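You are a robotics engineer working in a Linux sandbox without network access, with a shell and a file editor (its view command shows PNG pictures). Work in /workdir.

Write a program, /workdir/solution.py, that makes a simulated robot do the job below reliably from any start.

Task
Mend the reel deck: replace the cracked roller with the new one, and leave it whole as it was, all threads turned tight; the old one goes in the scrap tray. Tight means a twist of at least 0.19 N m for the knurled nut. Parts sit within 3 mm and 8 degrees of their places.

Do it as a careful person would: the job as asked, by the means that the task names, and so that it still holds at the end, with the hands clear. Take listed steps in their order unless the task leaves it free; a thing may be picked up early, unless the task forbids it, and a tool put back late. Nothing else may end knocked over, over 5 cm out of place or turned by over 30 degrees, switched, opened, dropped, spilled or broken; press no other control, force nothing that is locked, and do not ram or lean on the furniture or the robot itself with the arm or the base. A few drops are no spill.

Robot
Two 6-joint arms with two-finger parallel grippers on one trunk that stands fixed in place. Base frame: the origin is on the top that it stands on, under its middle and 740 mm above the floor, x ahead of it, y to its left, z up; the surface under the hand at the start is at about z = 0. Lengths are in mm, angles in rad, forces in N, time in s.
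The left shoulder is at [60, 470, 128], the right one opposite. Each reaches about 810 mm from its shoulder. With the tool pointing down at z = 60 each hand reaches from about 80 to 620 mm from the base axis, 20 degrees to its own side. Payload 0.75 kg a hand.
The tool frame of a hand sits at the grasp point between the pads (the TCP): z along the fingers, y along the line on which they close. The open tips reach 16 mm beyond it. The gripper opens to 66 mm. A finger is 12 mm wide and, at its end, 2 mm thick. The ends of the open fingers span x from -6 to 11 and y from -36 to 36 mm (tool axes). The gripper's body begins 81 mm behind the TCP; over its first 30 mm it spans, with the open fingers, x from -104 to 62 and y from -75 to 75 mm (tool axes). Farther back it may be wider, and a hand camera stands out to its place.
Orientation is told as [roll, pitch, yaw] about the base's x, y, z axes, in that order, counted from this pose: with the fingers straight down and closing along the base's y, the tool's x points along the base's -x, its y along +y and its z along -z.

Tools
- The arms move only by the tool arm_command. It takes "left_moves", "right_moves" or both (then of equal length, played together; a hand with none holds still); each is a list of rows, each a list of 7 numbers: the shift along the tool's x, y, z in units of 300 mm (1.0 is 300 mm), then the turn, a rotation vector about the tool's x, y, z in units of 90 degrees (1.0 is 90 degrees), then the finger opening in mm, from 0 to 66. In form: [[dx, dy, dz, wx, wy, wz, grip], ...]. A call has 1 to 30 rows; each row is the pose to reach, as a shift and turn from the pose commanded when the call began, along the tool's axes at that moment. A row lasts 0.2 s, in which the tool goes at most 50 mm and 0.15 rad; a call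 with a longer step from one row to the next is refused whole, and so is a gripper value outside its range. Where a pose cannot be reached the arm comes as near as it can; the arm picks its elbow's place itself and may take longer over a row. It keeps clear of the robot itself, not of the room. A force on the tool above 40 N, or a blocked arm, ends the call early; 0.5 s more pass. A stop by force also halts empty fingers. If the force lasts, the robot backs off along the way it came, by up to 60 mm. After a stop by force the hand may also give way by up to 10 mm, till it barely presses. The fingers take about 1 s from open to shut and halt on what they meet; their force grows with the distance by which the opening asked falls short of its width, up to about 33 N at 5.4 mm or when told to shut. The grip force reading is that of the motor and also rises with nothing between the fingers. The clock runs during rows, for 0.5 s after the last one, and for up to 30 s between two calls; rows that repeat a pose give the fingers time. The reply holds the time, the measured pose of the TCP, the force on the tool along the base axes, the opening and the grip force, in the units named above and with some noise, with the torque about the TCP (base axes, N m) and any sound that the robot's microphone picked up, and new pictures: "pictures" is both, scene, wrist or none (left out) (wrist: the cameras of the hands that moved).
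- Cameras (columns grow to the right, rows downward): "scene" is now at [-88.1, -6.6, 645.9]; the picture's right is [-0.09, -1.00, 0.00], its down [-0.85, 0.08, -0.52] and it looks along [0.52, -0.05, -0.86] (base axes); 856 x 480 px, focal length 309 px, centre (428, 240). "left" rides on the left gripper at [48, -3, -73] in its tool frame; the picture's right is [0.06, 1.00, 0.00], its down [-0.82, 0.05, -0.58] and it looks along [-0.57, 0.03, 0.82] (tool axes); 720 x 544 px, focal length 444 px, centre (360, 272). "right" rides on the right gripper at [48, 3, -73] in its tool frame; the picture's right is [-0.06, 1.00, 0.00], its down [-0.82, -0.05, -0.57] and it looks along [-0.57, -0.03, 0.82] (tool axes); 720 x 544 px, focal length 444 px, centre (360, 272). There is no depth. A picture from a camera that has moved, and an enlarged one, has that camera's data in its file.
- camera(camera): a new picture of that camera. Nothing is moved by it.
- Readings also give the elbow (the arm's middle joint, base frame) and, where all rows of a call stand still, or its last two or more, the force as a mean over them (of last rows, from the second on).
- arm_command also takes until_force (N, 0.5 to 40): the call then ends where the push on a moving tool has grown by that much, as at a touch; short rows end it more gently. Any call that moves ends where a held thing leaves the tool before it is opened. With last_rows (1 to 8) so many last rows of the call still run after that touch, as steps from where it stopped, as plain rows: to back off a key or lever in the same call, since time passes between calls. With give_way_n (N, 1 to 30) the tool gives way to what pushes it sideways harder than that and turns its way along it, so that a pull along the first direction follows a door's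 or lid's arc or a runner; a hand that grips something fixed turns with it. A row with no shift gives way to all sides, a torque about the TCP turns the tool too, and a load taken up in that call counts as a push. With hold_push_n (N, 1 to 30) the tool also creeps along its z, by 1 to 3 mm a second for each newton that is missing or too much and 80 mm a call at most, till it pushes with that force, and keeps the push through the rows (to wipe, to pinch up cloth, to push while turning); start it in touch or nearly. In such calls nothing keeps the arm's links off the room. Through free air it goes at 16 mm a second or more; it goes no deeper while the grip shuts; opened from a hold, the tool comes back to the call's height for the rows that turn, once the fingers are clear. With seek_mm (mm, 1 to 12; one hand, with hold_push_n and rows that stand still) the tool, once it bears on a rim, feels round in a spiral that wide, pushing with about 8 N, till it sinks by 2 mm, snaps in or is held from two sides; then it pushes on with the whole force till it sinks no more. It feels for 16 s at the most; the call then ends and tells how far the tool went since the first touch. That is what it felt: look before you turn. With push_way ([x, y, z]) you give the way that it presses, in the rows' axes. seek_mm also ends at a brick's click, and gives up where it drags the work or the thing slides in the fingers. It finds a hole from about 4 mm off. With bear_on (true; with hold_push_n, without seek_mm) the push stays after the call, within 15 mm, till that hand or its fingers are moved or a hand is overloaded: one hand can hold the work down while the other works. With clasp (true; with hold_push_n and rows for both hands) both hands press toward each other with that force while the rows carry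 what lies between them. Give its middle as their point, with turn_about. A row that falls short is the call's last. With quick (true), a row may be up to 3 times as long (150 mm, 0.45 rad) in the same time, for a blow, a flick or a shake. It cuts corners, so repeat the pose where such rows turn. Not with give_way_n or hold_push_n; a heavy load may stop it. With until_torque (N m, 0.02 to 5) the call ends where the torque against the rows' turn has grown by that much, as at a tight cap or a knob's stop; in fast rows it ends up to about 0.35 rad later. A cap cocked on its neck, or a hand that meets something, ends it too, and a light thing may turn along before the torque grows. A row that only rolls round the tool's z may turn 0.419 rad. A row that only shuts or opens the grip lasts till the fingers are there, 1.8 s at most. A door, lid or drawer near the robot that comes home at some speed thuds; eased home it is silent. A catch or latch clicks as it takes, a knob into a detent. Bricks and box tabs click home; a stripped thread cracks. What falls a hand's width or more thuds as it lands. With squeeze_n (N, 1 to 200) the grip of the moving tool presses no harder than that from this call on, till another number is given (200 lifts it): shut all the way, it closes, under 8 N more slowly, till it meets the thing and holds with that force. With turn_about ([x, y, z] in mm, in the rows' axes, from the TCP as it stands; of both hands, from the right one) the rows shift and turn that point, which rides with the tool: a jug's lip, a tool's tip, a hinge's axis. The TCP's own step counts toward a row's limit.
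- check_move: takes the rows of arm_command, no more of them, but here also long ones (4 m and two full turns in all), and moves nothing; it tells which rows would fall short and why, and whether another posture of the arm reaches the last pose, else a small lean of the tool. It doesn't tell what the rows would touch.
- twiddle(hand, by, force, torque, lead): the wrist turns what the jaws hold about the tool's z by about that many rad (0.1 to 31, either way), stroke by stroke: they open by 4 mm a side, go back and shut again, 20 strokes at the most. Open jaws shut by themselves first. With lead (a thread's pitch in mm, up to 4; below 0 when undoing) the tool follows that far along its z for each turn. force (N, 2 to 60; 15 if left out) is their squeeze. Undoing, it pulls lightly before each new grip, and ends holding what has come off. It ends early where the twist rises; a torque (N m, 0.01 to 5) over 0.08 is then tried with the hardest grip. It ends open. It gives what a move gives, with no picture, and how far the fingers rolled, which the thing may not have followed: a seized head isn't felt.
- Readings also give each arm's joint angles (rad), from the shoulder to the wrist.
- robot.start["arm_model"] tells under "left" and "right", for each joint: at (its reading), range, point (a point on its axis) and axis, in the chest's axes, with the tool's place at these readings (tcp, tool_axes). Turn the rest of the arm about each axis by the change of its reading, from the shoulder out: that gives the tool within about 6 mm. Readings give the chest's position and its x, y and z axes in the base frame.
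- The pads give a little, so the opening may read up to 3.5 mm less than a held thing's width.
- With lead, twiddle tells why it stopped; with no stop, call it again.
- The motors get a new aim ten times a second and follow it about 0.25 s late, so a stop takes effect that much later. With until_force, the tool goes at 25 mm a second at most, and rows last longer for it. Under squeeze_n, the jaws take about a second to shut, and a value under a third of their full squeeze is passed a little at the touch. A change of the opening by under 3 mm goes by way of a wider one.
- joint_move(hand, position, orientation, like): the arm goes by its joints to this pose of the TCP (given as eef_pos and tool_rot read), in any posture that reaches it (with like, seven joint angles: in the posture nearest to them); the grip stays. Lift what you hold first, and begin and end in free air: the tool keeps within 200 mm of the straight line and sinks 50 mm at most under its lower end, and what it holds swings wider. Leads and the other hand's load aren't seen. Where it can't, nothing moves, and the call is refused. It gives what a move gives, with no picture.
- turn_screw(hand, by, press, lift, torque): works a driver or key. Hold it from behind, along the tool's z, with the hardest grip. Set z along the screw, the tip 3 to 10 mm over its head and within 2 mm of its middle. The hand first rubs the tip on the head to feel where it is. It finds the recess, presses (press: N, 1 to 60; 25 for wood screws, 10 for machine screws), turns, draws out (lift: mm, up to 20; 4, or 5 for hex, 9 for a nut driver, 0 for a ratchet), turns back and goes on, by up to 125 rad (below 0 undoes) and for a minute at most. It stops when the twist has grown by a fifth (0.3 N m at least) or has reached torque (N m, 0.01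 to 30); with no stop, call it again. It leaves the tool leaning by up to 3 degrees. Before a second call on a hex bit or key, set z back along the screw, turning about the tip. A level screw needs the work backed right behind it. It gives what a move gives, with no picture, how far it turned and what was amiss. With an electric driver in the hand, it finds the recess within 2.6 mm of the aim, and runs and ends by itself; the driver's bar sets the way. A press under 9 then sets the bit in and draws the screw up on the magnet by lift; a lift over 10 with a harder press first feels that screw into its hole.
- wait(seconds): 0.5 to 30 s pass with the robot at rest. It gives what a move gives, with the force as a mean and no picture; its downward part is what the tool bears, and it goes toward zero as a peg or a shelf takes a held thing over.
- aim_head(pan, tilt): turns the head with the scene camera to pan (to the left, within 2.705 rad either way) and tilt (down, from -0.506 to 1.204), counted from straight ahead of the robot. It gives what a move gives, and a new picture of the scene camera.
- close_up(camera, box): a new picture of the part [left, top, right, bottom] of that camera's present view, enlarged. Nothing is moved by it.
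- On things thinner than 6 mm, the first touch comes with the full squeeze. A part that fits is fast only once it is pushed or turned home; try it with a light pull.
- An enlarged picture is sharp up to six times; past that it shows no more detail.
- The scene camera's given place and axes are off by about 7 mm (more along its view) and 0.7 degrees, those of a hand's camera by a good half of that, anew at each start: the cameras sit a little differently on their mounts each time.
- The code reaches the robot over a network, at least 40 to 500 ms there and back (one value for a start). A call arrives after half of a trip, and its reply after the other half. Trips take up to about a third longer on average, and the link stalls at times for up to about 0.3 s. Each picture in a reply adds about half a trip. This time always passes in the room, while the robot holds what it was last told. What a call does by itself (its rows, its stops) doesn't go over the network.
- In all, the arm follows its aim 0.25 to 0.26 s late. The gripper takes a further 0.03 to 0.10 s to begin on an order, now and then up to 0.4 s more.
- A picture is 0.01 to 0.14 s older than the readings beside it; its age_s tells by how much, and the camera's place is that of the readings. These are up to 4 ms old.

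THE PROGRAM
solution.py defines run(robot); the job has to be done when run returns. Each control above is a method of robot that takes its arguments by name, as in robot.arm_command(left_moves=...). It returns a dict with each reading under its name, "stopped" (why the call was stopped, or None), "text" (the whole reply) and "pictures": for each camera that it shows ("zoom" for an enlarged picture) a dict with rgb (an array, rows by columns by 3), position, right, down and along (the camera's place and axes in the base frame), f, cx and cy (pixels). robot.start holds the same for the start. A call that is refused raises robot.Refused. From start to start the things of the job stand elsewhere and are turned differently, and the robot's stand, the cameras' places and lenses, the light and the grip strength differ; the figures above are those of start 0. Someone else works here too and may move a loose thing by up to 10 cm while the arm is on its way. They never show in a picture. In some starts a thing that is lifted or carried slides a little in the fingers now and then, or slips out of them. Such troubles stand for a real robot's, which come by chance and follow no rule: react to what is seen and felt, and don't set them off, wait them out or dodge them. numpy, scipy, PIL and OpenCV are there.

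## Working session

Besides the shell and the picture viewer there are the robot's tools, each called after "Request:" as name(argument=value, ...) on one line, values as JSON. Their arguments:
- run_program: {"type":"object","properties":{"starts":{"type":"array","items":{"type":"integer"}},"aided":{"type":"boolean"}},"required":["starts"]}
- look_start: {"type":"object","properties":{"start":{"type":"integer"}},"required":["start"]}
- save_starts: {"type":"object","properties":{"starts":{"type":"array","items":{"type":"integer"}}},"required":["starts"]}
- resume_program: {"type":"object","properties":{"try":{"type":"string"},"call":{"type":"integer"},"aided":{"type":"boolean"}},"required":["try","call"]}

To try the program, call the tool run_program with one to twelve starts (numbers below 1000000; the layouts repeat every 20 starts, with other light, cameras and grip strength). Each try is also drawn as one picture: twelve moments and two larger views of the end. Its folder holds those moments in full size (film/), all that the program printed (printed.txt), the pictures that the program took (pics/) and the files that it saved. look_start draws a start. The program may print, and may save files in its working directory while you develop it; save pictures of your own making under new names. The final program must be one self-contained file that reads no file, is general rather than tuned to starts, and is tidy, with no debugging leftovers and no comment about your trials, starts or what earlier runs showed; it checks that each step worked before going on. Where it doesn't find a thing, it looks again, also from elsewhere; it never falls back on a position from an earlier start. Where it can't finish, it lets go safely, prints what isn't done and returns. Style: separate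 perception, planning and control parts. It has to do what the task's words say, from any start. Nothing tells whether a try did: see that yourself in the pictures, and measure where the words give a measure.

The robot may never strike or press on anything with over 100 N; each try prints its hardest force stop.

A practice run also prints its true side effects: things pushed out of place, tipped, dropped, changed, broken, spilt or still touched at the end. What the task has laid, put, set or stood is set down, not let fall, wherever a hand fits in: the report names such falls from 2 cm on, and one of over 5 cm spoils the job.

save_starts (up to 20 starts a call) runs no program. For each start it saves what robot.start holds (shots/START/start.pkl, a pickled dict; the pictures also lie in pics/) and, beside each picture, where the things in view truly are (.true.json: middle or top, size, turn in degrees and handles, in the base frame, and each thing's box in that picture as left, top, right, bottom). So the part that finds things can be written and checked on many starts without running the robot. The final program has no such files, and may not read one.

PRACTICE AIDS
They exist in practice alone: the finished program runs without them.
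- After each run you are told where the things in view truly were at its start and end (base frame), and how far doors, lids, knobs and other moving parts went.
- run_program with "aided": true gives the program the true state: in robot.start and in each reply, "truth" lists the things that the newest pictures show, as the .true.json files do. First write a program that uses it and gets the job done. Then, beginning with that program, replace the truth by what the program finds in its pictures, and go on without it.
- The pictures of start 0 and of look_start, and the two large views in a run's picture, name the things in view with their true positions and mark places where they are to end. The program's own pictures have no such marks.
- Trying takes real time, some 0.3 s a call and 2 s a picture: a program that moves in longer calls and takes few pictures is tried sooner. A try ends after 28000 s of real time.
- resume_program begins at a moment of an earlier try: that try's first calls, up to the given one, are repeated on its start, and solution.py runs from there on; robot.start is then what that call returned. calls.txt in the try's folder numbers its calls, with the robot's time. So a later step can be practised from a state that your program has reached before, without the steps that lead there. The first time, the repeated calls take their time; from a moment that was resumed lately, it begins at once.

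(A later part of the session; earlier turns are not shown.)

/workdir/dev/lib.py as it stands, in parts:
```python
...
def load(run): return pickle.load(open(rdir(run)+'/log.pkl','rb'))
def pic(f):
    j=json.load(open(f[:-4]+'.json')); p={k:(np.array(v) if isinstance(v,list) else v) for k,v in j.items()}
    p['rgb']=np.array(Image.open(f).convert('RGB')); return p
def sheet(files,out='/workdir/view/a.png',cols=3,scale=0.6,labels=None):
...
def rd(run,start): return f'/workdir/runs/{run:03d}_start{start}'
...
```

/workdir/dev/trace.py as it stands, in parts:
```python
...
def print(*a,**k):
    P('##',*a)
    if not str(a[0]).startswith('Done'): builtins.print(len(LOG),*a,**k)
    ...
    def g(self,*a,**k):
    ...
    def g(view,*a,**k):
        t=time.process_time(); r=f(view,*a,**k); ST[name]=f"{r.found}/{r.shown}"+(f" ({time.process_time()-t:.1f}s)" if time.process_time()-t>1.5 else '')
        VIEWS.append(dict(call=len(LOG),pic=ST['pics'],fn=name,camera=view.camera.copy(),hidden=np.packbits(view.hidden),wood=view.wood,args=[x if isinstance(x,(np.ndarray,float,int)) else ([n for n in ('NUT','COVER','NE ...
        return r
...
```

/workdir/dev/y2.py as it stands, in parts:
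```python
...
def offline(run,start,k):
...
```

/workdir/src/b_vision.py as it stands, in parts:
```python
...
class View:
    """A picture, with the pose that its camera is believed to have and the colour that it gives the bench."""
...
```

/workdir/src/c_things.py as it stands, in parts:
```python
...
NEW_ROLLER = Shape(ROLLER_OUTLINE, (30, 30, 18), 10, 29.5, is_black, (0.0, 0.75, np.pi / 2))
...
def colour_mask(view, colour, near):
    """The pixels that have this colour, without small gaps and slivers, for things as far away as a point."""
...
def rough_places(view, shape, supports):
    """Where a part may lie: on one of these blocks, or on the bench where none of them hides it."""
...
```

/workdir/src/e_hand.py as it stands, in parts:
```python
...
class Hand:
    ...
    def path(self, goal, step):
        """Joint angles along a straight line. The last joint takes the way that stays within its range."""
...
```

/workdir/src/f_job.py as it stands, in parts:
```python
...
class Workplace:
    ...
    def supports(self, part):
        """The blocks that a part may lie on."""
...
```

```bash
cd /workdir && cat src/f_job.py
```

```text
class Part:
    """A loose part: where it was last seen and, while it is held, its exact or rough pose in the fingers."""

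    def __init__(self, name, shape):
        self.name, self.shape = name, shape
        self.place, self.lost = pose(), True
        self.hold, self.exact = None, False

    def middle(self):
        return apply(self.place, (0, 0, self.shape.size[2] / 2))

    def is_held_well(self):
        return self.exact and tilt_of(pose(axes=TOOL_DOWN) @ self.hold) < 0.25

    def blocks(self):
        if self.shape is COVER:
            return [(self.place, COVER_PLATE), (self.place, COVER_RIDGE)]
        return [(pose(self.middle() - (0, 0, self.shape.size[2] / 2)), self.shape.size)]


class Workplace:
    """The two hands, and what they and the scene camera have seen of the things."""

    def __init__(self, robot):
        self.link = Link(robot)
        self.hands = {side: Hand(self.link, side) for side in SIDE}
        self.nuts = {side: Part(f"{side} nut", NUT) for side in SIDE}
        self.cover = Part("cover", COVER)
        self.old, self.new = Part("cracked roller", OLD_ROLLER), Part("new roller", NEW_ROLLER)
        self.parts = [*self.nuts.values(), self.cover, self.old, self.new]
        self.deck, self.tray, self.deck_moved = None, None, False
        self.scene, self.scene_error, self.cover_range = None, pose(), 1.0

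    def holder(self, part):
        return next((hand for hand in self.hands.values() if hand.load is part), None)

    def on_deck(self, point, yaw=0.0):
        return self.deck @ upright(point, yaw)

    def sits_at(self, part, point, across=2.0, height=2.0):
        if part.lost or self.holder(part):
            return False
        miss = apply(inverse(self.deck), part.place[:3, 3]) - point
        return np.hypot(*miss[:2]) < across and abs(miss[2]) < height and tilt_of(part.place) < 0.12

    def is_under_cover(self, part):
        return (part is not self.cover and self.sits_at(self.cover, COVER_SEAT) and part.middle()[2] < COVER_SEAT[2] + 5
                and over(self.cover.place, COVER_PLATE, part.middle(), part.shape.size[0] / 2))

    def others(self, part):
        return [p for p in self.parts if p is not part and not p.lost and not self.holder(p)]

    def supports(self, part):
        """The blocks that a part may lie on."""
        if part is self.cover:
            return [(self.deck, (*DECK_SIZE[:2], PLATE + 11))]
        blocks = [(self.deck, DECK_SIZE)]
        if self.cover in self.others(part):
            blocks.append((self.cover.place, COVER_PLATE))
        if not self.sits_at(self.cover, COVER_SEAT):
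            blocks += [(self.on_deck(stud * (1, 1, 0)), (30, 30, stud[2])) for stud in STUDS.values()]
        return blocks

    def blocks(self, but):
        """What a hand must keep clear of when it goes for a part."""
        frames = (self.deck, DECK_BLOCKS + LEAFLET_BLOCKS + BESIDE_BENCH), (self.tray, TRAY_BLOCKS)
        standing = [(frame @ pose((*at, 0)), size) for frame, blocks in frames for at, size in blocks]
        return ROBOT_BLOCKS + standing + [block for part in self.others(but) for block in part.blocks()]

    def rest(self, hand, x=280.0):
        target = pointing_down((x, -350 * SIDE[hand.side], 230), viewing_yaw(hand.side))
        if gap(hand.true(), target)[0] > 40:
            hand.travel(target)

    def use(self, side):
        """A hand to work with; the other makes room."""
        self.rest(self.hands[other(side)])
        return self.hands[side]

    def nearer_side(self, place):
        return "left" if place[1, 3] > 0 else "right"

    def calibrate(self, hand):
        told = hand.mount
        for picture in (self.link.robot.start["pictures"][hand.side], None, None):
            if picture is None:
                hand.travel(raised(hand.true(), 30))
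            fit = find_mount(picture or hand.picture(), told, hand.reading("gripper_width"))
            if fit.good(40, 0.6):
                hand.mount = fit.place
                return
        raise Trouble(f"the {hand.side} camera does not show its fingers")

    def aim_head(self):
        eye = View(self.link.robot.start["pictures"]["scene"]).told[:3, 3]
        reply = self.link.call("aim_head", pan=0.0, tilt=float(np.arctan2(eye[2], 260 - eye[0])))
        self.scene = View(reply["pictures"]["scene"])

    def overview(self, points=((40, -520, 0), (40, 520, 0), (560, 0, 0))):
        """An enlarged picture from the scene camera that holds these points."""
        pixels = self.scene.project(apply(inverse(self.scene_error), points))
        box = np.r_[pixels.min(0) - 20, pixels.max(0) + 20].clip(0, self.scene.light.shape[::-1] * 2)
        view = View(self.link.call("close_up", camera="scene", box=box.astype(int).tolist())["pictures"]["zoom"])
        view.camera, view.wood = self.scene_error @ view.told, self.scene.wood
        return view

    def overviews(self):
        """Pictures of the whole bench, with the hands out of the way in different places."""
        for x in (280.0, 430.0, 130.0):
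            for hand in self.hands.values():
                self.rest(hand, x)
            yield self.overview()

    def find_deck(self, view):
        """Find the deck and set the scene camera by it. The parts that sit on the deck go along."""
        closed = self.deck is None or self.sits_at(self.cover, COVER_SEAT)
        guesses = rough_decks(view) if closed else []
        if self.deck is not None:
            guesses += [shifted(self.deck, (*shift, 0)) for shift in grid((60, 60), (60, 60))]
        for guess in guesses:
            fit = fit_deck(view, closed, guess, 10.0, guess[:3, 3])
            if fit.good(150, 0.6):
                deck = upright(view.on_plane(view.project(fit.place[:3, 3]), 0.0), yaw_of(fit.place))
                self.scene_error = deck @ inverse(fit.place) @ self.scene_error
                view.camera = self.scene_error @ view.told
                view.wood = self.scene.wood = wood_colour(view, deck)
                for part in self.parts:
                    if self.deck is not None and over(self.deck, DECK_SIZE, part.place[:3, 3]):
                        part.place = deck @ inverse(self.deck) @ part.place
                self.deck = deck
                return True
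        return False

    def find_tray(self, view):
        trays = patches(view, is_red, TRAY_SIZE, 0.0)
        if trays:
            self.tray = trays[0]
        return bool(trays)

    def survey(self):
        if not any(self.find_deck(view) and self.find_tray(view) for view in self.overviews()):
            raise Trouble("the deck and the scrap tray were not found")
        for hand in self.hands.values():
            hand.doubt = max(hand.doubt, 4.0)

    def take_bearings(self, hand, view):
        """Correct a hand's pose by the deck, unless too little of the deck is in the picture."""
        for doubt in (hand.doubt, 15.0):
            fit = fit_deck(view, self.sits_at(self.cover, COVER_SEAT), self.deck, doubt, hand.true()[:3, 3])
            if fit.good(*((36, 0.6) if doubt > 5 else (22, 0.5))):
                hand.correct(self.deck @ inverse(fit.place) @ hand.true())
                hand.doubt, view.camera = 0.8, hand.true() @ hand.mount
                return
            if doubt < 5 and fit.shown < 60:
                return
        raise DeckMoved(f"the {hand.side} camera does not show the deck where it was")

    def watch_cover(self, guess):
        """The pose of the cover over the deck, from the scene camera. The cover hides the deck from the hand's own."""
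        view = self.overview(apply(self.deck, grid((1, 1), (1, 1), (0, 1)) * (100, 115, 0) + (0, 0, PLATE)))
        deck = fit_deck(view, False, self.deck, 4.0, self.deck[:3, 3])
        if not deck.good(100, 0.4):
            raise DeckMoved("the scene camera does not show the deck where it was")
        view = view.within(deck.place)
        fit = fit_cover(view, inverse(self.deck) @ guess)
        if not fit.good(35, 0.4):
            raise Trouble("the scene camera does not show the cover")
        ray = fit.place[:3, 3] - view.camera[:3, 3]
        return self.deck @ shifted(fit.place, (self.cover_range - 1) * ray)

    def gauge_cover(self):
        """The cover on its seat tells how far off its range comes out in this light."""
        eye = (self.scene_error @ self.scene.told)[2, 3]
        self.cover_range *= (eye - COVER_SEAT[2]) / (eye - self.watch_cover(self.on_deck(COVER_SEAT))[2, 3])

    def look(self, hand):
        """A picture from a hand. It tells how the load sits and, over the deck, where the hand truly is."""
        view, part = hand.view(), hand.load
        if part and part.exact:
            fit = fit_held(view.within(hand.true()), part.shape, part.hold)
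            if not fit.good(20, 0.45):
                raise Trouble(f"the {part.name} is not seen well in the fingers")
            part.hold = fit.place
        if part:
            view.hide(*part.shape.solids(hand.true() @ part.hold, 1.5))
        if over(self.deck, DECK_SIZE, hand.true()[:3, 3]):
            if part is not self.cover:
                self.take_bearings(hand, view)
            elif part.exact:
                hand.correct(self.watch_cover(hand.true() @ part.hold) @ inverse(part.hold))
        if part:
            part.place = hand.true() @ part.hold
        return view

    def find_bearings(self, hand):
        """Learn a hand's reading error and its camera's colours from a wide view of the deck."""
        if hand.doubt > 5:
            hand.travel(self.on_deck(STUDS[hand.side] + (-25, 0, 95), viewing_yaw(hand.side)) @ pose(axes=TOOL_DOWN))
            hand.wood = wood_colour(self.look(hand), self.deck)

    def is_taken(self, part, point):
        """Whether another round part is known to lie at this point."""
        return part.shape.is_round and any(
            p.shape.is_round and np.linalg.norm((p.middle() - point)[:2]) < 20 for p in self.others(part))

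    def is_possible(self, part, place):
        """Whether a part in this pose rests on something, and neither floats nor lies within another thing."""
        hull, supports = np.vstack(part.shape.solids(place)), self.supports(part)
        middle, foot = hull.mean(0), hull[:, 2].min()
        lowest = level_under(middle, supports)
        levels = [lowest] + [top_of(block) for block in supports if over(*block, middle, 12) and top_of(block) > lowest]
        return any(-14 < foot - level < 24 for level in levels) and not self.is_taken(part, middle)

    def behind_cover(self, view, part, place):
        """The view without what the cover hides of a part that lies lower than its top."""
        middle = apply(place, (0, 0, part.shape.size[2] / 2))
        if self.cover in self.others(part) and middle[2] < self.cover.place[2, 3] + 8:
            hidden = view.silhouette(*COVER.solids(self.cover.place, 1.0)) & colour_mask(view, is_teal, place[:3, 3])
            view.hidden = view.hidden | cv2.dilate(hidden, np.ones((7, 7)))
        return view

    def sight(self, hand, part, span, fallen=False):
        """Look for a part near its believed place; tell whether it is there."""
        view = self.behind_cover(self.look(hand), part, part.place)
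        fit = (fit_anyhow if fallen else fit_resting)(view, part.shape, part.place, span)
        part.lost = not (is_shown(view, part.shape, fit, not fallen) and self.is_possible(part, fit.place))
        if not part.lost:
            part.place = fit.place
        return not part.lost

    def hover(self, hand, part):
        """Look at a part from above, if need be from a second place; tell whether it is there."""
        self.find_bearings(hand)
        spot = upright(part.middle() - (0, 0, part.shape.size[2] / 2), yaw_of(part.place))
        choices = (ranked(hand, ways(part.shape, raised(spot, height)), hand.opening, self.blocks(part), 8, 0)
                   for ways, height in itertools.product((grasps, rough_grasps), (55, 80, 35)))
        for (place, hold), *_ in itertools.islice(filter(None, choices), 2):
            hand.travel(place @ inverse(hold))
            if self.sight(hand, part, 20, fallen=True):
                return True
        return False

    def close_views(self, around):
        for shift in ((0, 0), (-60, 130), (-60, -130), (-150, 0)):
            above = pointing_down(np.r_[around[:2, 3] + shift, 220.0])
            hand = self.use(self.nearer_side(above))
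            above = above @ upright((0, 0, 0), -viewing_yaw(hand.side))
            if hand.reaches(above) and above[0, 3] > 140:
                hand.travel(above)
                yield hand.view()

    def candidates(self, part, view):
        """Where the picture shows something like the part, the best match first."""
        guesses = [g for g in rough_places(view, part.shape, self.supports(part)) if not self.is_taken(part, g[:3, 3])]
        fits = []
        for guess in sorted(guesses, key=lambda g: gap(g, part.place)[0])[:8]:
            if abs(wrapped(yaw_of(guess) - yaw_of(part.place))) > np.pi / 2:
                guess = guess @ upright((0, 0, 0), np.pi)
            close = self.behind_cover(self.overview(np.vstack(part.shape.solids(guess))), part, guess)
            fits.append((fit_anyhow(close, part.shape, guess, 12).quality, guess))
        return [guess for _, guess in sorted(fits, key=lambda f: -f[0])]

    def search(self, part):
        """Look for a part anew, and check it from close by. Tell whether it was found."""
        last = part.place
        for view in itertools.chain(self.overviews(), self.close_views(last)):
            for guess in self.candidates(part, view)[:2]:
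                part.place = guess
                if self.hover(self.use(self.nearer_side(guess)), part):
                    return True
            part.place = last
        return False

    def find(self, part):
        if part.lost and not self.search(part):
            raise Trouble(f"the {part.name} was not found")
```

```bash
cd /workdir && cat src/g_mend.py; cat dev/z7.py; cat dev/mk.sh
```

```text
class Mender(Workplace):
    """The steps of the job. Each may be begun again after a trouble."""

    STROKE = 2.6
    TWIST = 0.245

    def __init__(self, robot):
        super().__init__(robot)
        self.undone = dict.fromkeys(SIDE, 0.0)
        self.first_heights = {}

    def tool_for(self, part, place):
        return place @ inverse(part.hold)

    def grasps_for(self, hand, part, ways):
        return ranked(hand, ways(part.shape, part.place), part.shape.opening, self.blocks(part))

    def open_for(self, hand, part):
        if hand.opening != part.shape.opening:
            hand.grip(part.shape.opening)

    def pick(self, hand, part):
        """Take a part and lift it a little. Tell whether it came."""
        self.open_for(hand, part)
        if not self.hover(hand, part):
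            raise Trouble(f"the {part.name} is not where it was seen")
        choices = self.grasps_for(hand, part, grasps)
        part.exact = bool(choices)
        choices = choices or self.grasps_for(hand, part, rough_grasps)
        if not choices:
            raise Trouble(f"the {hand.side} hand cannot get at the {part.name}")
        part.place, part.hold = choices[0]
        for _ in range(3):
            tool = self.tool_for(part, part.place)
            hand.travel(backed(tool, 26 + 10 * lean_of(tool)))
            if not self.sight(hand, part, 8 + 10 * lean_of(tool)):
                raise Trouble(f"the {part.name} is not where it was seen")
            if gap(self.tool_for(part, part.place), tool)[0] < 5:
                break
        hand.settle(self.tool_for(part, part.place), 1.0, 1.5)
        hand.grip(0, squeeze_n=200)
        if abs(hand.reading("gripper_width") - part.shape.waist) > (4 if part.exact else 15):
            part.lost = True
            raise Trouble(f"the fingers missed the {part.name}")
        hand.load, start = part, hand.true()
        if not hand.pull():
            hand.move(start, step=3, free=False)
            self.let_go(hand)
            return False
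        height = safe_height(start, part.shape, part.hold, self.blocks(part))
        hand.move(at_height(start, min(height, start[2, 3] + 40)), step=4, free=False)
        self.look(hand)
        return True

    def let_go(self, hand):
        part, hand.load = hand.load, None
        self.open_for(hand, part)
        hand.renew_aim()
        hand.glide(backed(hand.true(), 40), step=8)

    def take(self, hand, part):
        """Get a part into a hand, upright in its fingers, wherever and however it lies."""
        for _ in range(14):
            holder = self.holder(part)
            if holder is hand and part.is_held_well():
                return
            if holder:
                self.put_aside(holder, part, hand)
                continue
            self.find(part)
            if self.is_under_cover(part):
                raise UnderCover(f"the {part.name} lies under the cover")
            hands = hand, self.hands[other(hand.side)]
            picker = next((h for ways in (grasps, rough_grasps) for h in hands if self.grasps_for(h, part, ways)), None)
            if picker is None:
                part.lost = True
                raise Trouble(f"neither hand can get at the {part.name}")
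            if not self.pick(self.use(picker.side), part):
                raise Trouble(f"the {part.name} does not come away")
        raise Trouble(f"the {part.name} could not be brought into the {hand.side} hand")

    def carry(self, hand, part, place):
        """Bring a held part to a pose in free air, gently and low unless the hand leans."""
        start, goal = hand.true(), self.tool_for(part, place)
        if max(lean_of(start), lean_of(goal)) < 0.3 and np.linalg.norm((goal - start)[:2, 3]) > 20:
            for corner in low_way(start, goal, part.shape, part.hold, self.blocks(part)):
                if gap(corner, hand.true())[0] > 3:
                    hand.glide(corner, step=14)
            hand.doubt = max(hand.doubt, 3.0)
        hand.travel(goal)

    def set_down(self, hand, part, place):
        """Set a held part down. Where its height is in doubt, this is done by touch."""
        plumb = part.exact and lean_of(self.tool_for(part, place)) < 0.3
        self.carry(hand, part, raised(place, 16 if plumb else 28))
        self.look(hand)
        if plumb:
            hand.settle(self.tool_for(part, raised(place, 8)), 2, 1.5)
            hand.move(self.tool_for(part, raised(place, -2.5)), step=3, free=False)
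        else:
            hand.sink(54)
        part.place = place if plumb else hand.true() @ part.hold
        self.let_go(hand)
        self.sight(hand, part, 10, fallen=True)

    def free_place(self, hand, part, taker):
        """A free place for a held part, as upright as can be and so that the next hand can take it well."""
        shape, blocks = part.shape, self.blocks(part)
        near = (150, 0) if taker is not hand else (130, -SIDE[hand.side] * (240 if shape is NUT else 120))
        spots = [(spot, 20) for spot in free_spots(*bare_bench(self.overview()), shape, near, self.deck[:3, :3])
                 if spot[0, 3] > 70 and abs(spot[1, 3]) < 440
                 and taker.reaches(pointing_down(spot[:3, 3] + (0, 0, 100)))]
        if part is self.nuts[hand.side] and part.is_held_well() and over(self.deck, DECK_SIZE, part.middle()):
            spots.insert(0, (self.on_deck(NUT_STANDS[hand.side]), 3))
        for resting, (spot, margin) in itertools.product(rests(shape, part.hold), spots):
            choices = [(turned @ resting, part.hold) for turned in spun(shape, spot)]
            for place, _ in ranked(hand, choices, shape.opening, blocks, margin):
                if tilt_of(place) < 0.6 or ranked(taker, grasps(shape, place), shape.opening, blocks, margin):
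                    return place
        return None

    def put_aside(self, hand, part, taker):
        """Set a held part on a free place. Where the arm hides them all, it first moves over the deck."""
        place = self.free_place(hand, part, taker)
        if place is None:
            hand.travel(at_height(pose(apply(self.deck, STUDS[hand.side]), hand.true()[:3, :3]), TRAVEL_HEIGHT))
            place = self.free_place(hand, part, taker)
        if place is None:
            raise Trouble(f"there is no free place for the {part.name}")
        self.set_down(hand, part, place)

    def insert(self, hand, part, seat, entry):
        """Lower a held part over its pins, which it meets `entry` mm above its seat."""
        self.find_bearings(hand)
        self.carry(hand, part, raised(seat, entry + 20))
        self.look(hand)
        for attempt in range(4):
            over_pins = raised(seat, entry + 4)
            hand.settle(self.tool_for(part, raised(over_pins, 8)), 1.0, 2.0)
            for _ in range(3):
                self.look(hand)
                if np.linalg.norm((part.place - over_pins)[:2, 3]) < 0.6 and part.place[2, 3] < over_pins[2, 3] + 2:
                    break
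                hand.settle(self.tool_for(part, over_pins), 0.4, 1.2)
            hand.move(self.tool_for(part, raised(seat, entry - 6.5)), step=2, free=False)
            self.look(hand)
            if part.place[2, 3] < seat[2, 3] + max(entry - 3, 2.8 + 0.4 * attempt) and tilt_of(part.place) < 0.06:
                hand.move(self.tool_for(part, raised(seat, -3)), step=2, free=False)
                part.place = seat
                self.let_go(hand)
                return self.sight(hand, part, 6)
        raise Trouble(f"the {part.name} does not go over its pins")

    def on_stud(self, side):
        return self.sits_at(self.nuts[side], STUDS[side] + (0, 0, THREAD / 2), 2.5, THREAD)

    def over_nut(self, hand, wrist, above=0.0):
        """Set the wrist, and centre the open fingers on the stud at the nut's height."""
        hand.renew_aim()
        hand.roll(wrist - hand.wrist())
        yaw = yaw_of(inverse(self.deck) @ hand.true())
        place = self.on_deck(STUDS[hand.side] + (0, 0, self.undone[hand.side] + above), yaw)
        hand.settle(place @ inverse(hold_for(NUT)))

    def nut_height(self, hand):
        """See how much higher the nut between the open fingers stands than it did at first."""
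        nut = self.nuts[hand.side]
        self.over_nut(hand, hand.wrist_for(self.on_deck(STUDS[hand.side], viewing_yaw(hand.side))), 8.0)
        if not self.sight(hand, nut, 6) or not self.on_stud(hand.side):
            raise Trouble(f"the {nut.name} is not on its stud")
        return nut.place[2, 3] - self.first_heights.setdefault(hand.side, nut.place[2, 3])

    def stroke(self, hand, swing, squeeze=22, **options):
        """Turn the nut by a swing of the wrist from -swing to swing; above 0 is down. Tell whether it went freely."""
        nut = self.nuts[hand.side]
        self.over_nut(hand, -swing, -1.0)
        hand.grip(0, squeeze_n=squeeze)
        if abs(hand.reading("gripper_width") - NUT.waist) > 4:
            raise Trouble(f"the fingers missed the {nut.name}")
        start = hand.wrist()
        stopped = hand.roll(swing - start, **options)["stopped"]
        turns = (hand.wrist() - start) / (2 * np.pi)
        self.undone[hand.side] = np.clip(self.undone[hand.side] - turns * PITCH, 0, THREAD)
        nut.place = self.on_deck(STUDS[hand.side] + (0, 0, self.undone[hand.side]))
        self.open_for(hand, nut)
        return not stopped

    def approach_nut(self, hand):
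        self.open_for(hand, self.nuts[hand.side])
        self.find_bearings(hand)
        hand.travel(self.on_deck(STUDS[hand.side] + (0, 0, 35), viewing_yaw(hand.side)) @ inverse(hold_for(NUT)))
        self.look(hand)
        return self.nut_height(hand)

    def remove_nut(self, side):
        """Get a nut off its stud and off the cover. One that falls lower is seen to once the cover is away."""
        nut = self.nuts[side]
        for _ in range(9):
            if nut.lost and not self.search(nut):
                return
            hand = self.use(side)
            if self.holder(nut):
                self.put_aside(self.holder(nut), nut, hand)
            elif self.on_stud(side):
                self.undone[side] = np.clip(self.approach_nut(hand), 0, THREAD - PITCH)
                if self.undone[side] < PITCH:
                    self.stroke(hand, -0.5, squeeze=200)
                while self.undone[side] < THREAD:
                    self.stroke(hand, -self.STROKE)
                self.nut_height(hand)
                self.pick(hand, nut)
            elif nut.middle()[2] > STUDS[side][2]:
                self.take(hand, nut)
            else:
                return
        raise Trouble(f"the {nut.name} does not come off")

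    def clear_away(self, hand, part):
        """See that a part stands on the bench, or a nut on the deck's plate behind its stud."""
        for _ in range(3):
            self.find(part)
            stands = not self.holder(part) and part.place[2, 3] < 15 and tilt_of(part.place) < 0.15
            if stands or (part.shape is NUT and self.sits_at(part, NUT_STANDS[hand.side], 8, 4)):
                return
            self.take(hand, part)
            self.put_aside(hand, part, hand)
        raise Trouble(f"the {part.name} does not stay where it is put")

    def gather_nuts(self):
        for side, nut in self.nuts.items():
            self.clear_away(self.hands[side], nut)

    def remove_cover(self):
        self.clear_away(self.hands[self.nearer_side(self.deck)], self.cover)

    def tray_has_moved(self):
        tray = self.tray
        if not self.find_tray(self.overview()) and not any(map(self.find_tray, self.overviews())):
            raise Trouble("the scrap tray was not found")
        return gap(tray, self.tray)[0] > 15

    def scrap_roller(self):
        for _ in range(4):
            self.find(self.old)
            if self.is_scrapped():
                return
            hand = self.hands[self.nearer_side(self.tray)]
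            self.take(hand, self.old)
            for _ in range(3):
                self.carry(hand, self.old, upright(self.tray[:3, 3] + (0, 0, 45), viewing_yaw(hand.side)))
                if not self.tray_has_moved():
                    break
            self.set_down(hand, self.old, upright(self.tray[:3, 3] + (0, 0, TRAY_FLOOR), viewing_yaw(hand.side)))
            if self.tray_has_moved():
                self.old.lost = True
        raise Trouble("the cracked roller does not stay in the tray")

    def is_scrapped(self):
        middle = self.old.middle()
        return not self.holder(self.old) and over(self.tray, TRAY_SIZE, middle, -4) and middle[2] < 32

    def fit_part(self, side, part, seat, entry):
        for _ in range(4):
            if self.sits_at(part, seat, height=3.0):
                return
            self.take(self.hands[side], part)
            yaw = viewing_yaw(side) if part.shape.is_round else 0.0
            self.insert(self.use(side), part, self.on_deck(seat, yaw), entry - seat[2])
        raise Trouble(f"the {part.name} does not sit in its place")

    def fit_roller(self):
        self.fit_part("right", self.new, PIN, PIN_TOP)

    def fit_cover(self):
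        self.fit_part(self.nearer_side(self.deck), self.cover, COVER_SEAT, STUD_TOP - 10)

    def fit_nut(self, side):
        hand, nut = self.use(side), self.nuts[side]
        if not self.on_stud(side):
            self.fit_part(side, nut, STUDS[side] + (0, 0, THREAD), STUD_TOP)
        self.undone[side] = np.clip(self.approach_nut(hand), 0, THREAD)
        for _ in range(6):
            strokes = 3 if self.undone[side] > 4 else 6
            free = all(self.stroke(hand, self.STROKE, until_torque=0.1) for _ in range(strokes))
            height = self.nut_height(hand)
            self.undone[side] = np.clip(height, 0, THREAD)
            if not free and height < THREAD / 2:
                return self.tighten(hand)
        raise Trouble(f"the {nut.name} does not run down")

    def tighten(self, hand):
        """Turn on with the hardest grip, until the nut resists the twist from the start of a fresh grip."""
        nut, free = self.nuts[hand.side], []
        for attempt in range(6):
            self.over_nut(hand, 0.0, -1.0)
            free += [hand.twist(0.06) for _ in range(4)][1:]
            hand.grip(0, squeeze_n=200)
            twists = [hand.twist(0.06) for _ in range(5)]
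            while len(twists) < 12 and np.mean(twists[-4:]) - np.mean(free) < self.TWIST:
                twists.append(hand.twist(0.06))
            self.open_for(hand, nut)
            if attempt and np.mean(twists[1:5]) - np.mean(free) > self.TWIST - 0.01 * attempt:
                return hand.glide(raised(hand.true(), 40), step=8)
        raise Trouble(f"the {nut.name} does not get tight")

    def withdraw(self):
        """After a trouble: lift both hands clear, with empty fingers open. A load may have shifted."""
        for hand in self.hands.values():
            if hand.load:
                hand.load.exact = False
            elif hand.opening < 30:
                hand.grip(np.clip(hand.reading("gripper_width") + 14, 44, 66))
            if hand.true()[2, 3] < TRAVEL_HEIGHT - 10:
                hand.renew_aim()
                hand.move(at_height(hand.true(), TRAVEL_HEIGHT), step=8, free=False)

    def persist(self, step, *arguments, tries=6):
        for left in reversed(range(tries)):
            try:
                if self.deck_moved:
                    self.survey()
                    self.deck_moved = False
                return step(*arguments)
            except Trouble as trouble:
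                if not left or isinstance(trouble, UnderCover):
                    raise
                print(f"{trouble}; trying again")
                self.deck_moved = self.deck_moved or isinstance(trouble, DeckMoved)
                with contextlib.suppress(Trouble):
                    self.withdraw()

    def begin(self):
        for hand in self.hands.values():
            self.calibrate(hand)
        self.aim_head()
        self.survey()
        for part, seat in ((self.cover, COVER_SEAT), (self.old, PIN), *[(self.nuts[s], STUDS[s]) for s in SIDE]):
            part.place, part.lost = self.on_deck(seat), False
        self.gauge_cover()
        for guess in self.candidates(self.new, self.overview())[:1]:
            self.new.place, self.new.lost = guess, False

    def finish(self):
        if not any(map(self.find_deck, self.overviews())):
            raise Trouble("the closed deck is not seen")

    def empty_hands(self):
        """Set down what is held, on a free place or else right where it is, and lift the hands clear."""
        for hand in self.hands.values():
            with contextlib.suppress(Trouble):
                self.withdraw()
                if hand.load:
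                    self.put_aside(hand, hand.load, hand)
            with contextlib.suppress(Trouble):
                if hand.load:
                    hand.sink(hand.true()[2, 3])
                    self.let_go(hand)
                self.rest(hand)

    def steps(self):
        return [("find the things", self.begin),
                ("take off the left nut", self.remove_nut, "left"),
                ("take off the right nut", self.remove_nut, "right"),
                ("take off the cover", self.remove_cover),
                ("stand the nuts up", self.gather_nuts),
                ("put the cracked roller in the scrap tray", self.scrap_roller),
                ("fit the new roller", self.fit_roller),
                ("fit the cover", self.fit_cover),
                ("fit and tighten the right nut", self.fit_nut, "right"),
                ("fit and tighten the left nut", self.fit_nut, "left"),
                ("bring the hands clear", self.finish)]


def run(robot):
    """Do the steps. Where one of them fails for good, empty the hands and begin again with the first nut."""
    mender = Mender(robot)
    steps, done = mender.steps(), 0
    for _ in range(3):
        try:
            for done in range(min(done, 1), len(steps)):
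                name, *step = steps[done]
                mender.persist(*step)
                print(f"Done: {name}.")
            return
        except Trouble as trouble:
            print(f"Could not {name}: {trouble}.")
            mender.empty_hands()
    print(f"Stopped. Not done: {', '.join(name for name, *_ in steps[done:])}.")
# z7.py PART NPARTS : all candidate fits of stored hand views with the true tilt -> dev/cand_PART.pkl
exec(open('/workdir/dev/lib.py').read())
import re
src=open('/workdir/src/c_things.py').read(); src=src[src.index('def fit_anyhow'):].replace('return max([resting, *fits], key=score)','return [(f.found,f.shown,likeness(f.place),f.place) for f in [resting,*fits]]')
g=dict(globals()); exec(src,g); cands=g['fit_anyhow']
jobs=[]
for run in (39,38,28):
  for d in sorted(glob.glob(f'/workdir/runs/{run:03d}_start*')):
    s=int(d.split('start')[-1]); p=None; seen={}
    for l in open(d+'/trace.txt'):
        m=re.search(r'look pic(\d+)',l)
        if m: p=int(m[1])
        m=re.search(r'sight -> (True|False) (\d+/\d+) (?:\(\S+\) )?(\d+/\d+) (?:\(\S+\) )?(\w+ ?\w*) at .* tilt ([\d.]+) \| T (\[.*?\]) err \[(.*?)\] yaw \S+ tilt (\d+)',l)
        if m and m[4]!='cover' and np.linalg.norm(np.array(m[7].split(),float)[:2])<25:
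            t=int(m[8]); odd=abs(t-float(m[5]))>6 and not('roller' in m[4] and abs(180-t-float(m[5]))<6) or 5<t<85 or 95<t<175
            seen[m[6]]=seen.get(m[6],0)+1
            if (odd and seen[m[6]]<=4) or (seen[m[6]]==1 and (t>5 or p%4==0)): jobs.append((run,s,p,t,float(m[5])))
k,n=map(int,sys.argv[1:3]); print(len(jobs),flush=True); out=[]; C={}
for run,s,p,t,old in jobs[k::n]:
    if (run,s) not in C: C={(run,s):views(run,s)}
    v=[v for v in C[run,s] if v['pic']==p and v['fn']=='fit_anyhow'][-1]
    out.append((run,s,p,t,old,v['args'][0],cands(mkview(v),globals()[v['args'][0]],*v['args'][1:])))
    pickle.dump(out,open(f'/workdir/dev/cand_{k}.pkl','wb'))
print('done')
#!/bin/bash
# mk.sh -> traced build;  mk.sh final -> clean build;  mk.sh eN eM -> traced + dev/eN.py ...
cd /workdir
if [ "$1" = final ]; then cat src/[a-z]_*.py > solution.py
else cat src/[a-z]_*.py dev/trace.py $(for e in "$@"; do echo dev/$e.py; done) > solution.py; fi
python3 -c "import solution"; wc -l solution.py
```

```bash
cd /workdir && dev/mk.sh final && python3 - <<'E'
s=open('dev/z7.py').read()
s=s.replace("    v=[v for v in C[run,s] if v['pic']==p and v['fn']=='fit_anyhow'][-1]\n","    v=[v for v in C[run,s] if v['pic']==p and v['fn']=='fit_anyhow']\n    if not v: continue\n    v=v[-1]\n")
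open('dev/z7.py','w').write(s)
E
(python3 dev/z7.py 0 2 > /tmp/z7_0 2>&1 &) ; sleep 120; cat /tmp/z7_0 /tmp/z7_1; ls -la dev/cand*
```

```text
1757 solution.py
206
206
-rw-r--r-- 1 agent agent 133901 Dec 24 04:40 dev/cand_0.pkl
-rw-r--r-- 1 agent agent 196012 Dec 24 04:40 dev/cand_1.pkl
```

```bash
cd /workdir && grep -n "neither\|Could not\|Stopped\|DROP\|inject" runs/039_start56/trace.txt | head -30; grep -n "neither" runs/039_start56/printed.txt | head; cat dev/y2.py
```

```text
126:[289 t500] ## neither hand can get at the new roller; trying again
133:[302 t526] ## neither hand can get at the new roller; trying again
140:[311 t548] ## neither hand can get at the new roller; trying again
147:[323 t573] ## neither hand can get at the new roller; trying again
154:[333 t596] ## Could not fit the new roller: neither hand can get at the new roller.
172:[343 t618] ## neither hand can get at the new roller; trying again
179:[352 t640] ## neither hand can get at the new roller; trying again
186:[363 t665] ## neither hand can get at the new roller; trying again
193:[375 t689] ## neither hand can get at the new roller; trying again
200:[385 t712] ## neither hand can get at the new roller; trying again
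207:[395 t734] ## Could not fit the new roller: neither hand can get at the new roller.
225:[404 t756] ## neither hand can get at the new roller; trying again
232:[418 t783] ## neither hand can get at the new roller; trying again
239:[430 t809] ## neither hand can get at the new roller; trying again
246:[443 t835] ## neither hand can get at the new roller; trying again
253:[454 t860] ## neither hand can get at the new roller; trying again
260:[466 t885] ## Could not fit the new roller: neither hand can get at the new roller.
263:[469 t896] ## Stopped. Not done: fit the new roller, fit the cover, fit and tighten the right nut, fit and tighten the left nut, bring the hands clear.
3:289 neither hand can get at the new roller; trying again
4:302 neither hand can get at the new roller; trying again
5:311 neither hand can get at the new roller; trying again
6:323 neither hand can get at the new roller; trying again
7:333 Could not fit the new roller: neither hand can get at the new roller.
8:343 neither hand can get at the new roller; trying again
9:352 neither hand can get at the new roller; trying again
10:363 neither hand can get at the new roller; trying again
11:375 neither hand can get at the new roller; trying again
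12:385 neither hand can get at the new roller; trying again
exec(open('/workdir/dev/lib.py').read())
import time
def offline(run,start,k):
    S=pickle.load(open(rd(run,start)+'/snaps.pkl','rb'))[k-1]
    Hand.__init__=lambda h,link,side:None
    class R: start=S['readings']
    m=Mender(R)
    m.deck,m.tray,m.scene_error,m.cover_range,m.undone,m.first_heights=[S[k] for k in('deck','tray','scene_error','cover_range','undone','first')]
    for p,(a,b,c) in zip(m.parts,S['parts']): p.place,p.hold,p.lost=a,b,c
    for s,h in m.hands.items():
        h.__dict__.update(S['hands'][s]); h.link=m.link; h.load=None if h.load is None else m.parts[h.load]
    return m
def tell(m,h,part,c):
    tool=c[0]@inverse(c[1]); room=clearances(tool,part.shape.opening,m.blocks(part))
    return f"{h.side} yaw {yaw_of(tool):.2f} lean {lean_of(tool):.2f} side {tool[2,1]:.2f} axis {c[1][:3,2]} room {room[0]:.1f} {np.sort(room[1:])[:2]}"
if __name__=='__main__':
  for s,k,name in ((20,9,'new'),(23,6,'cover'),(25,6,'cover'),(31,12,'nut')):
    m=offline(18,s,k); part=m.nuts['right'] if name=='nut' else getattr(m,name)
    print(s,part.name,apply(inverse(m.deck),part.place[:3,3]),part.place[:3,3],'axis',part.place[:3,2],yaw_of(part.place))
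    for h in m.hands.values():
        for ways in (grasps,rough_grasps):
            t=time.time(); c=m.grasps_for(h,part,ways)
            print('  ',h.side,ways.__name__,len(c),f'{time.time()-t:.1f}s',tell(m,h,part,c[0]) if c else '')
        spot=upright(part.middle()-(0,0,part.shape.size[2]/2),yaw_of(part.place))
        for ways,height in itertools.product((grasps,rough_grasps),(55,80,35)):
            c=ranked(h,ways(part.shape,raised(spot,height)),part.shape.opening,m.blocks(part),8,0)
            if c: print('     hover',ways.__name__,height,tell(m,h,part,c[0])); break
```

```bash
cd /workdir && sed -n 112,134p runs/039_start56/trace.txt | cut -c1-230; python3 - <<'E'
import pickle
S=pickle.load(open('/workdir/runs/039_start56/snaps.pkl','rb'))
print(len(S), [s.get('call') for s in S], S[0].keys())
E
ls runs/039_start56 runs/039_start56/film
```

```text
[258 t450]   sight -> True 95/103 95/103 (3.0s) new roller at [ 9.83 -208.78 11.67] tilt 0.6 | T [329.0, -190.0, 20.0] err [0.7 1.2 0.7] yaw 99.0 tilt 0
[260 t455]    look pic43 tcp [ 8.77 -207.99 60.95] Fz 5.8
[260 t455]   sight -> True 92/103 new roller at [ 10.26 -208.7 12.22] tilt 0.8 | T [329.0, -190.0, 20.0] err [1.1 1.3 1.2] yaw 99.0 tilt 0
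[263 t460]   pull -> True Fz -8.6
[265 t462]   look pic44 tcp [ 9.77 -209.39 65.55] Fz -8.6 held 76/79 [-0.97 -0.04 21.15] [0.1 0. ] w28.9 new roller at [ 10.89 -208.85 44.42] tilt 0.9 | T [330.0, -190.0, 53.0] err [0.7 1.1 0.4] yaw 99.0 tilt 0
[265 t462] insert right new roller
[273 t474]  ## INJECT new roller [-33. -58. 134.]
[275 t477] ## the new roller slipped out of the fingers; trying again
[277 t481] snapshot 7 trouble call 277
[277 t481] take right new roller
[277 t481]  search new roller
[282 t486]   candidates -> [array([409., 20., 63.]), array([295., 69., 63.])]
[289 t500]    look pic48 tcp [ 85.86 -0.18 118.93] Fz -6.4 deck 64/72 d[ 0.65 -0.69 -0.68] 0.57deg
[289 t500]   sight -> True 27/103 49/61 (2.6s) new roller at [81.15 0.46 64.9 ] tilt 89.8 | T [325.0, -19.0, 77.0] err [ 85.1 39.5 -12.1] yaw -151.0 tilt 90
[289 t500] ## neither hand can get at the new roller; trying again
[290 t506] snapshot 8 trouble call 290
[290 t506] take right new roller
[290 t506]  search new roller
[295 t512]   candidates -> [array([409., 20., 63.]), array([295., 69., 63.])]
[302 t526]    look pic52 tcp [ 82.33 -0.25 118.03] Fz 4.8 deck 66/76 d[-0.14 0.05 -0. ] 0.12deg
[302 t526]   sight -> True 27/103 49/61 (2.7s) new roller at [81.11 0.32 64.4 ] tilt 88.8 | T [325.0, -19.0, 77.0] err [ 85.1 39.4 -12.4] yaw -151.0 tilt 90
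[302 t526] ## neither hand can get at the new roller; trying again
[303 t532] snapshot 9 trouble call 303
37 [15, 98, 190, 215, 215, 253, 277, 290, 303, 312, 324, 334, 334, 336, 336, 336, 336, 336, 344, 353, 364, 376, 386, 396, 396, 398, 398, 398, 398, 398, 405, 419, 431, 444, 455, 467, 467] dict_keys(['call', 'readings', 'deck', 'tray', 'scene_error', 'wood', 'cover_range', 'undone', 'first', 'parts', 'exact', 'hands'])
runs/039_start56:
calls.txt
film
film.png
log.pkl
pics
printed.txt
snaps.pkl
solution.py
trace.txt
views.pkl

runs/039_start56/film:
00_0s.png
01_30s.png
02_64s.png
03_99s.png
04_147s.png
05_214s.png
06_303s.png
07_422s.png
08_583s.png
09_687s.png
10_804s.png
11_897s.png
```

```bash
cd /workdir && cat dev/x2.py; python3 dev/x2.py 39 2 56:47 56:48 56:46 56:45; ls runs/039_start56/pics | sed -n 40,62p
```

```text
# x2.py RUN cols s:p ... : overlay of last part fit + colour patch
exec(open('/workdir/dev/lib.py').read())
run=int(sys.argv[1]); ims=[];labs=[]
for a in sys.argv[3:]:
    s,p=map(int,a.split(':'))
    v=[v for v in views(run,s) if v['pic']==p and v['fn'] in('fit_resting','fit_anyhow')][-1]
    w=mkview(v); sh=globals()[v['args'][0]]; im=overlay(w,[(w,sh.outline,v['place'])],gamma=0.8)
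    patch=patch_near(w,sh,v['place'],20); drawn=w.silhouette(*sh.solids(v['place']))
    cv2.drawContours(im,cv2.findContours(patch,cv2.RETR_LIST,cv2.CHAIN_APPROX_NONE)[0],-1,(255,255,0),1)
    t=tint(w)[:,drawn>0]
    print(a,v['found'],v['shown'],'share',round(overlap(drawn,drawn&patch),2),'overlap',round(overlap(drawn,patch),2),'tint',np.percentile(t,[15,50,85],axis=1).T.round(2).tolist(),'ref',(np.array([w.shade,w.green,w.warm])-tint(w))[:,5:-5,5:-5].mean((1,2)))
    ims.append(im); labs.append(a)
sheet(ims,cols=int(sys.argv[2]),scale=0.75,labels=labs)
56:47 42 68 share 0.88 overlap 0.73 tint [[-1.26, -1.23, 0.28], [0.06, 0.07, 0.12], [-0.38, -0.37, -0.35]] ref [ 4.98 -0.14  0.45]
56:48 49 61 share 0.98 overlap 0.9 tint [[-1.27, -1.09, -0.11], [0.1, 0.12, 0.13], [-0.44, -0.37, -0.34]] ref [ 4.88 -0.18  0.46]
56:46 22 68 share 0.63 overlap 0.52 tint [[-0.78, -0.52, 0.33], [0.13, 0.14, 0.15], [-0.41, -0.4, -0.38]] ref [ 4.74 -0.16  0.47]
123_left.png
130_right.json
130_right.png
132_right.json
132_right.png
137_right.json
137_right.png
205_right.json
205_right.png
207_right.json
207_right.png
209_right.json
209_right.png
217_right.json
217_right.png
218_zoom.json
218_zoom.png
221_right.json
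221_right.png
227_right.json
227_right.png
233_left.json
233_left.pngTraceback (most recent call last):
  File "/workdir/dev/x2.py", line 6, in <module>
    v=[v for v in views(run,s) if v['pic']==p and v['fn'] in('fit_resting','fit_anyhow')][-1]
      ~~~~~~~~~~~~~~~~~~~~~~~~~~~~~~~~~~~~~~~~~~~~~~~~~~~~~~~~~~~~~~~~~~~~~~~~~~~~~~~~~~~^^^^
IndexError: list index out of range
```

```bash
cd /workdir && python3 dev/x2.py 39 2 56:47 56:48 56:46 | cut -c1-60
```

```text
56:47 42 68 share 0.88 overlap 0.73 tint [[-1.26, -1.23, 0.2
56:48 49 61 share 0.98 overlap 0.9 tint [[-1.27, -1.09, -0.1
56:46 22 68 share 0.63 overlap 0.52 tint [[-0.78, -0.52, 0.3
```

View /workdir/view/a.png

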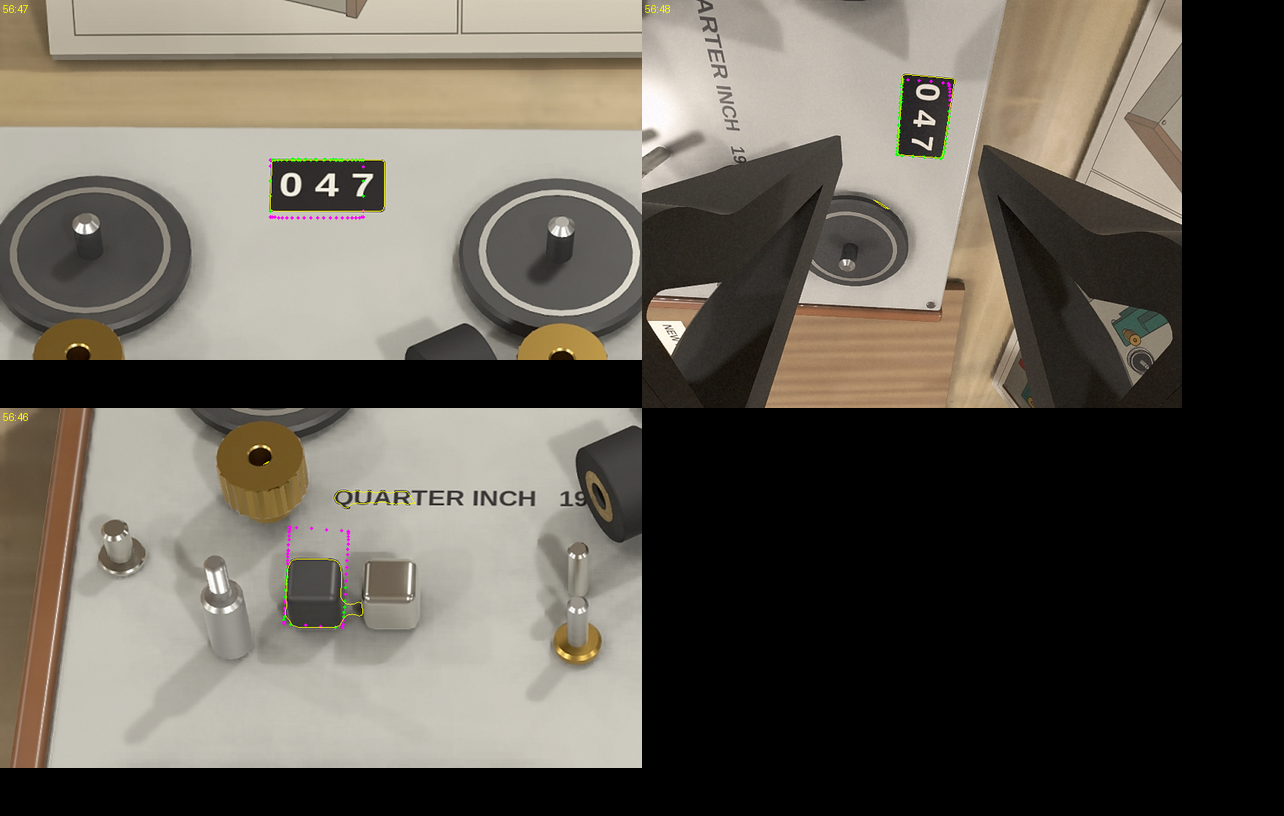

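```bash
cd /workdir && cat dev/lib.py | head -70; ls runs/039_start56/pics | grep -E "^(27|28|29)"
```

```text
import sys,glob,json,os,pickle
from PIL import Image, ImageDraw
for f in sorted(glob.glob('/workdir/src/[a-z]_*.py')): exec(compile(open(f).read(),f,'exec'))
np.set_printoptions(linewidth=200,suppress=True,precision=2)
_vi=View.__init__
def _vinit(s,p,*a,**k): _vi(s,p,*a,**k); s.rgb=p['rgb']
View.__init__=_vinit
def rdir(run): return glob.glob(f'/workdir/runs/{run:03d}_*')[0]
def load(run): return pickle.load(open(rdir(run)+'/log.pkl','rb'))
def pic(f):
    j=json.load(open(f[:-4]+'.json')); p={k:(np.array(v) if isinstance(v,list) else v) for k,v in j.items()}
    p['rgb']=np.array(Image.open(f).convert('RGB')); return p
def sheet(files,out='/workdir/view/a.png',cols=3,scale=0.6,labels=None):
    ims=[Image.open(f).convert('RGB') if isinstance(f,str) else Image.fromarray(f) for f in files]
    w=int(max(i.width for i in ims)*scale); h=int(max(i.height for i in ims)*scale)
    W=Image.new('RGB',(w*cols,h*((len(ims)+cols-1)//cols))); d=ImageDraw.Draw(W)
    for k,im in enumerate(ims):
        W.paste(im.resize((int(im.width*scale),int(im.height*scale)),Image.LANCZOS),((k%cols)*w,(k//cols)*h))
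        lab=labels[k] if labels else (os.path.basename(files[k]) if isinstance(files[k],str) else '')
        d.text(((k%cols)*w+3,(k//cols)*h+3),str(lab),fill=(255,255,0))
    W.save(out)
def crop(view,centre,half,zoom,pts=(),gamma=0.7):
    u,v=np.round(view.project(np.array(centre,float))).astype(int)
    im=cv2.copyMakeBorder(view.rgb,half,half,half,half,cv2.BORDER_CONSTANT)
    u=int(np.clip(u,0,view.rgb.shape[1])); v=int(np.clip(v,0,view.rgb.shape[0]))
    im=cv2.resize(im[v:v+2*half,u:u+2*half],None,fx=zoom,fy=zoom,interpolation=cv2.INTER_CUBIC)
    im=(255*(im/255.)**gamma).astype(np.uint8)
    cols=[(0,255,0),(255,0,255),(0,255,255),(255,255,0),(255,0,0),(80,80,255)]
    for k,P in enumerate(pts):
        for q in view.project(np.array(P,float).reshape(-1,3)):
            q=(q-(u-half,v-half)+0.5)*zoom-0.5
            cv2.circle(im,(int(round(q[0])),int(round(q[1]))),1,cols[k%6],-1)
    return im
def circ(c,r,n=24):
    a=np.arange(n)*2*np.pi/n; return np.array(c)+r*np.c_[np.cos(a),np.sin(a),0*a]
def rd(run,start): return f'/workdir/runs/{run:03d}_start{start}'
def views(run,start):
    d=rd(run,start); V=pickle.load(open(d+'/views.pkl','rb')); fs=sorted(glob.glob(d+'/pics/*.png'),key=lambda f:int(os.path.basename(f).split('_')[0]))
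    fs=[f for f in fs if not os.path.basename(f).startswith('000_')]
    for v in V: v['file']=fs[v['pic']-1]
    W={}
    for v in V:
        cam=v['file'].split('_')[-1][:-4]
        if 'wood' not in v:
            if cam not in W and v['fn']=='fit_deck' and v['found']>0.6*v['shown']: W[cam]=wood_colour(mkview(v),v['place'])
            v['wood']=W.get(cam,PALE_WOOD)
    return V
def mkview(v):
    p=pic(v['file']); w=View(p,v['camera'],v.get('wood',PALE_WOOD)); w.hidden=np.unpackbits(v['hidden'])[:w.light.size].reshape(w.light.shape); return w
def overlay(w,items,gamma=0.7,zoom=1):
    im=(255*(w.rgb/255.)**gamma).astype(np.uint8)
    im=cv2.resize(im,None,fx=zoom,fy=zoom,interpolation=cv2.INTER_CUBIC)
    for w,outline,place in items:
        pts,px,n,ok,shown=find_edges(w,outline,place,3); uv=w.project(pts)
        for q,r,o,s,nn in zip(uv,px,ok,shown,n):
            if s: cv2.circle(im,tuple(np.round((q+.5)*zoom-.5).astype(int)),2,(0,255,0) if o and abs((q-r)@nn)<1.2 else (255,0,255),-1)
    return im

def show(V,half=80,zoom=3,cols=4):
    ims=[];labs=[]
    for v in V:
        w=mkview(v); sh=globals()[v['args'][0]]
        o=overlay(w,[(w,sh.outline,v['place'])],zoom=zoom,gamma=.6); h=int(half*zoom)
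        u,vv=np.round(w.project(apply(v['place'],(0,0,12)))*zoom).astype(int); o=cv2.copyMakeBorder(o,h,h,h,h,cv2.BORDER_CONSTANT)
        u=np.clip(u,0,o.shape[1]-2*h); vv=np.clip(vv,0,o.shape[0]-2*h)
        ims.append(o[vv:vv+2*h,u:u+2*h]); labs.append(f"{os.path.basename(v['file'])} p{v['pic']} {v['fn']} {v['found']}/{v['shown']}")
    sheet(ims,cols=cols,scale=1,labels=labs)
274_left.json
274_left.png
286_zoom.json
286_zoom.png
288_left.json
288_left.png
293_left.json
293_left.png
294_zoom.json
294_zoom.png
```

```bash
cd /workdir && cat > dev/q1.py <<'E'
exec(open('/workdir/dev/y2.py').read().split("if __name__")[0])
m=offline(39,56,7); S=pickle.load(open(rd(39,56)+'/snaps.pkl','rb'))[6]
d=rd(39,56); fs=sorted(glob.glob(d+'/pics/*.png'),key=lambda f:int(os.path.basename(f).split('_')[0])); fs=[f for f in fs if not os.path.basename(f).startswith('000_')]
f=fs[44]; print(f)
w=View(pic(f)); w.camera=m.scene_error@w.told; w.wood=S['wood']
mask=colour_mask(w,is_black,w.camera[:3,3]*(1,1,0))
im=w.rgb.copy(); cv2.drawContours(im,cv2.findContours(mask,cv2.RETR_LIST,cv2.CHAIN_APPROX_NONE)[0],-1,(255,255,0),1)
print(im.shape, [g[:3,3] for g in rough_places(w,NEW_ROLLER,m.supports(m.new))])
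sheet([im],cols=1,scale=1.4)
E
python3 dev/q1.py
```

```text
/workdir/runs/039_start56/pics/323_zoom.png
(480, 856, 3) [array([295.22,  69.18,  62.6 ]), array([408.92,  20.  ,  62.6 ])]
```

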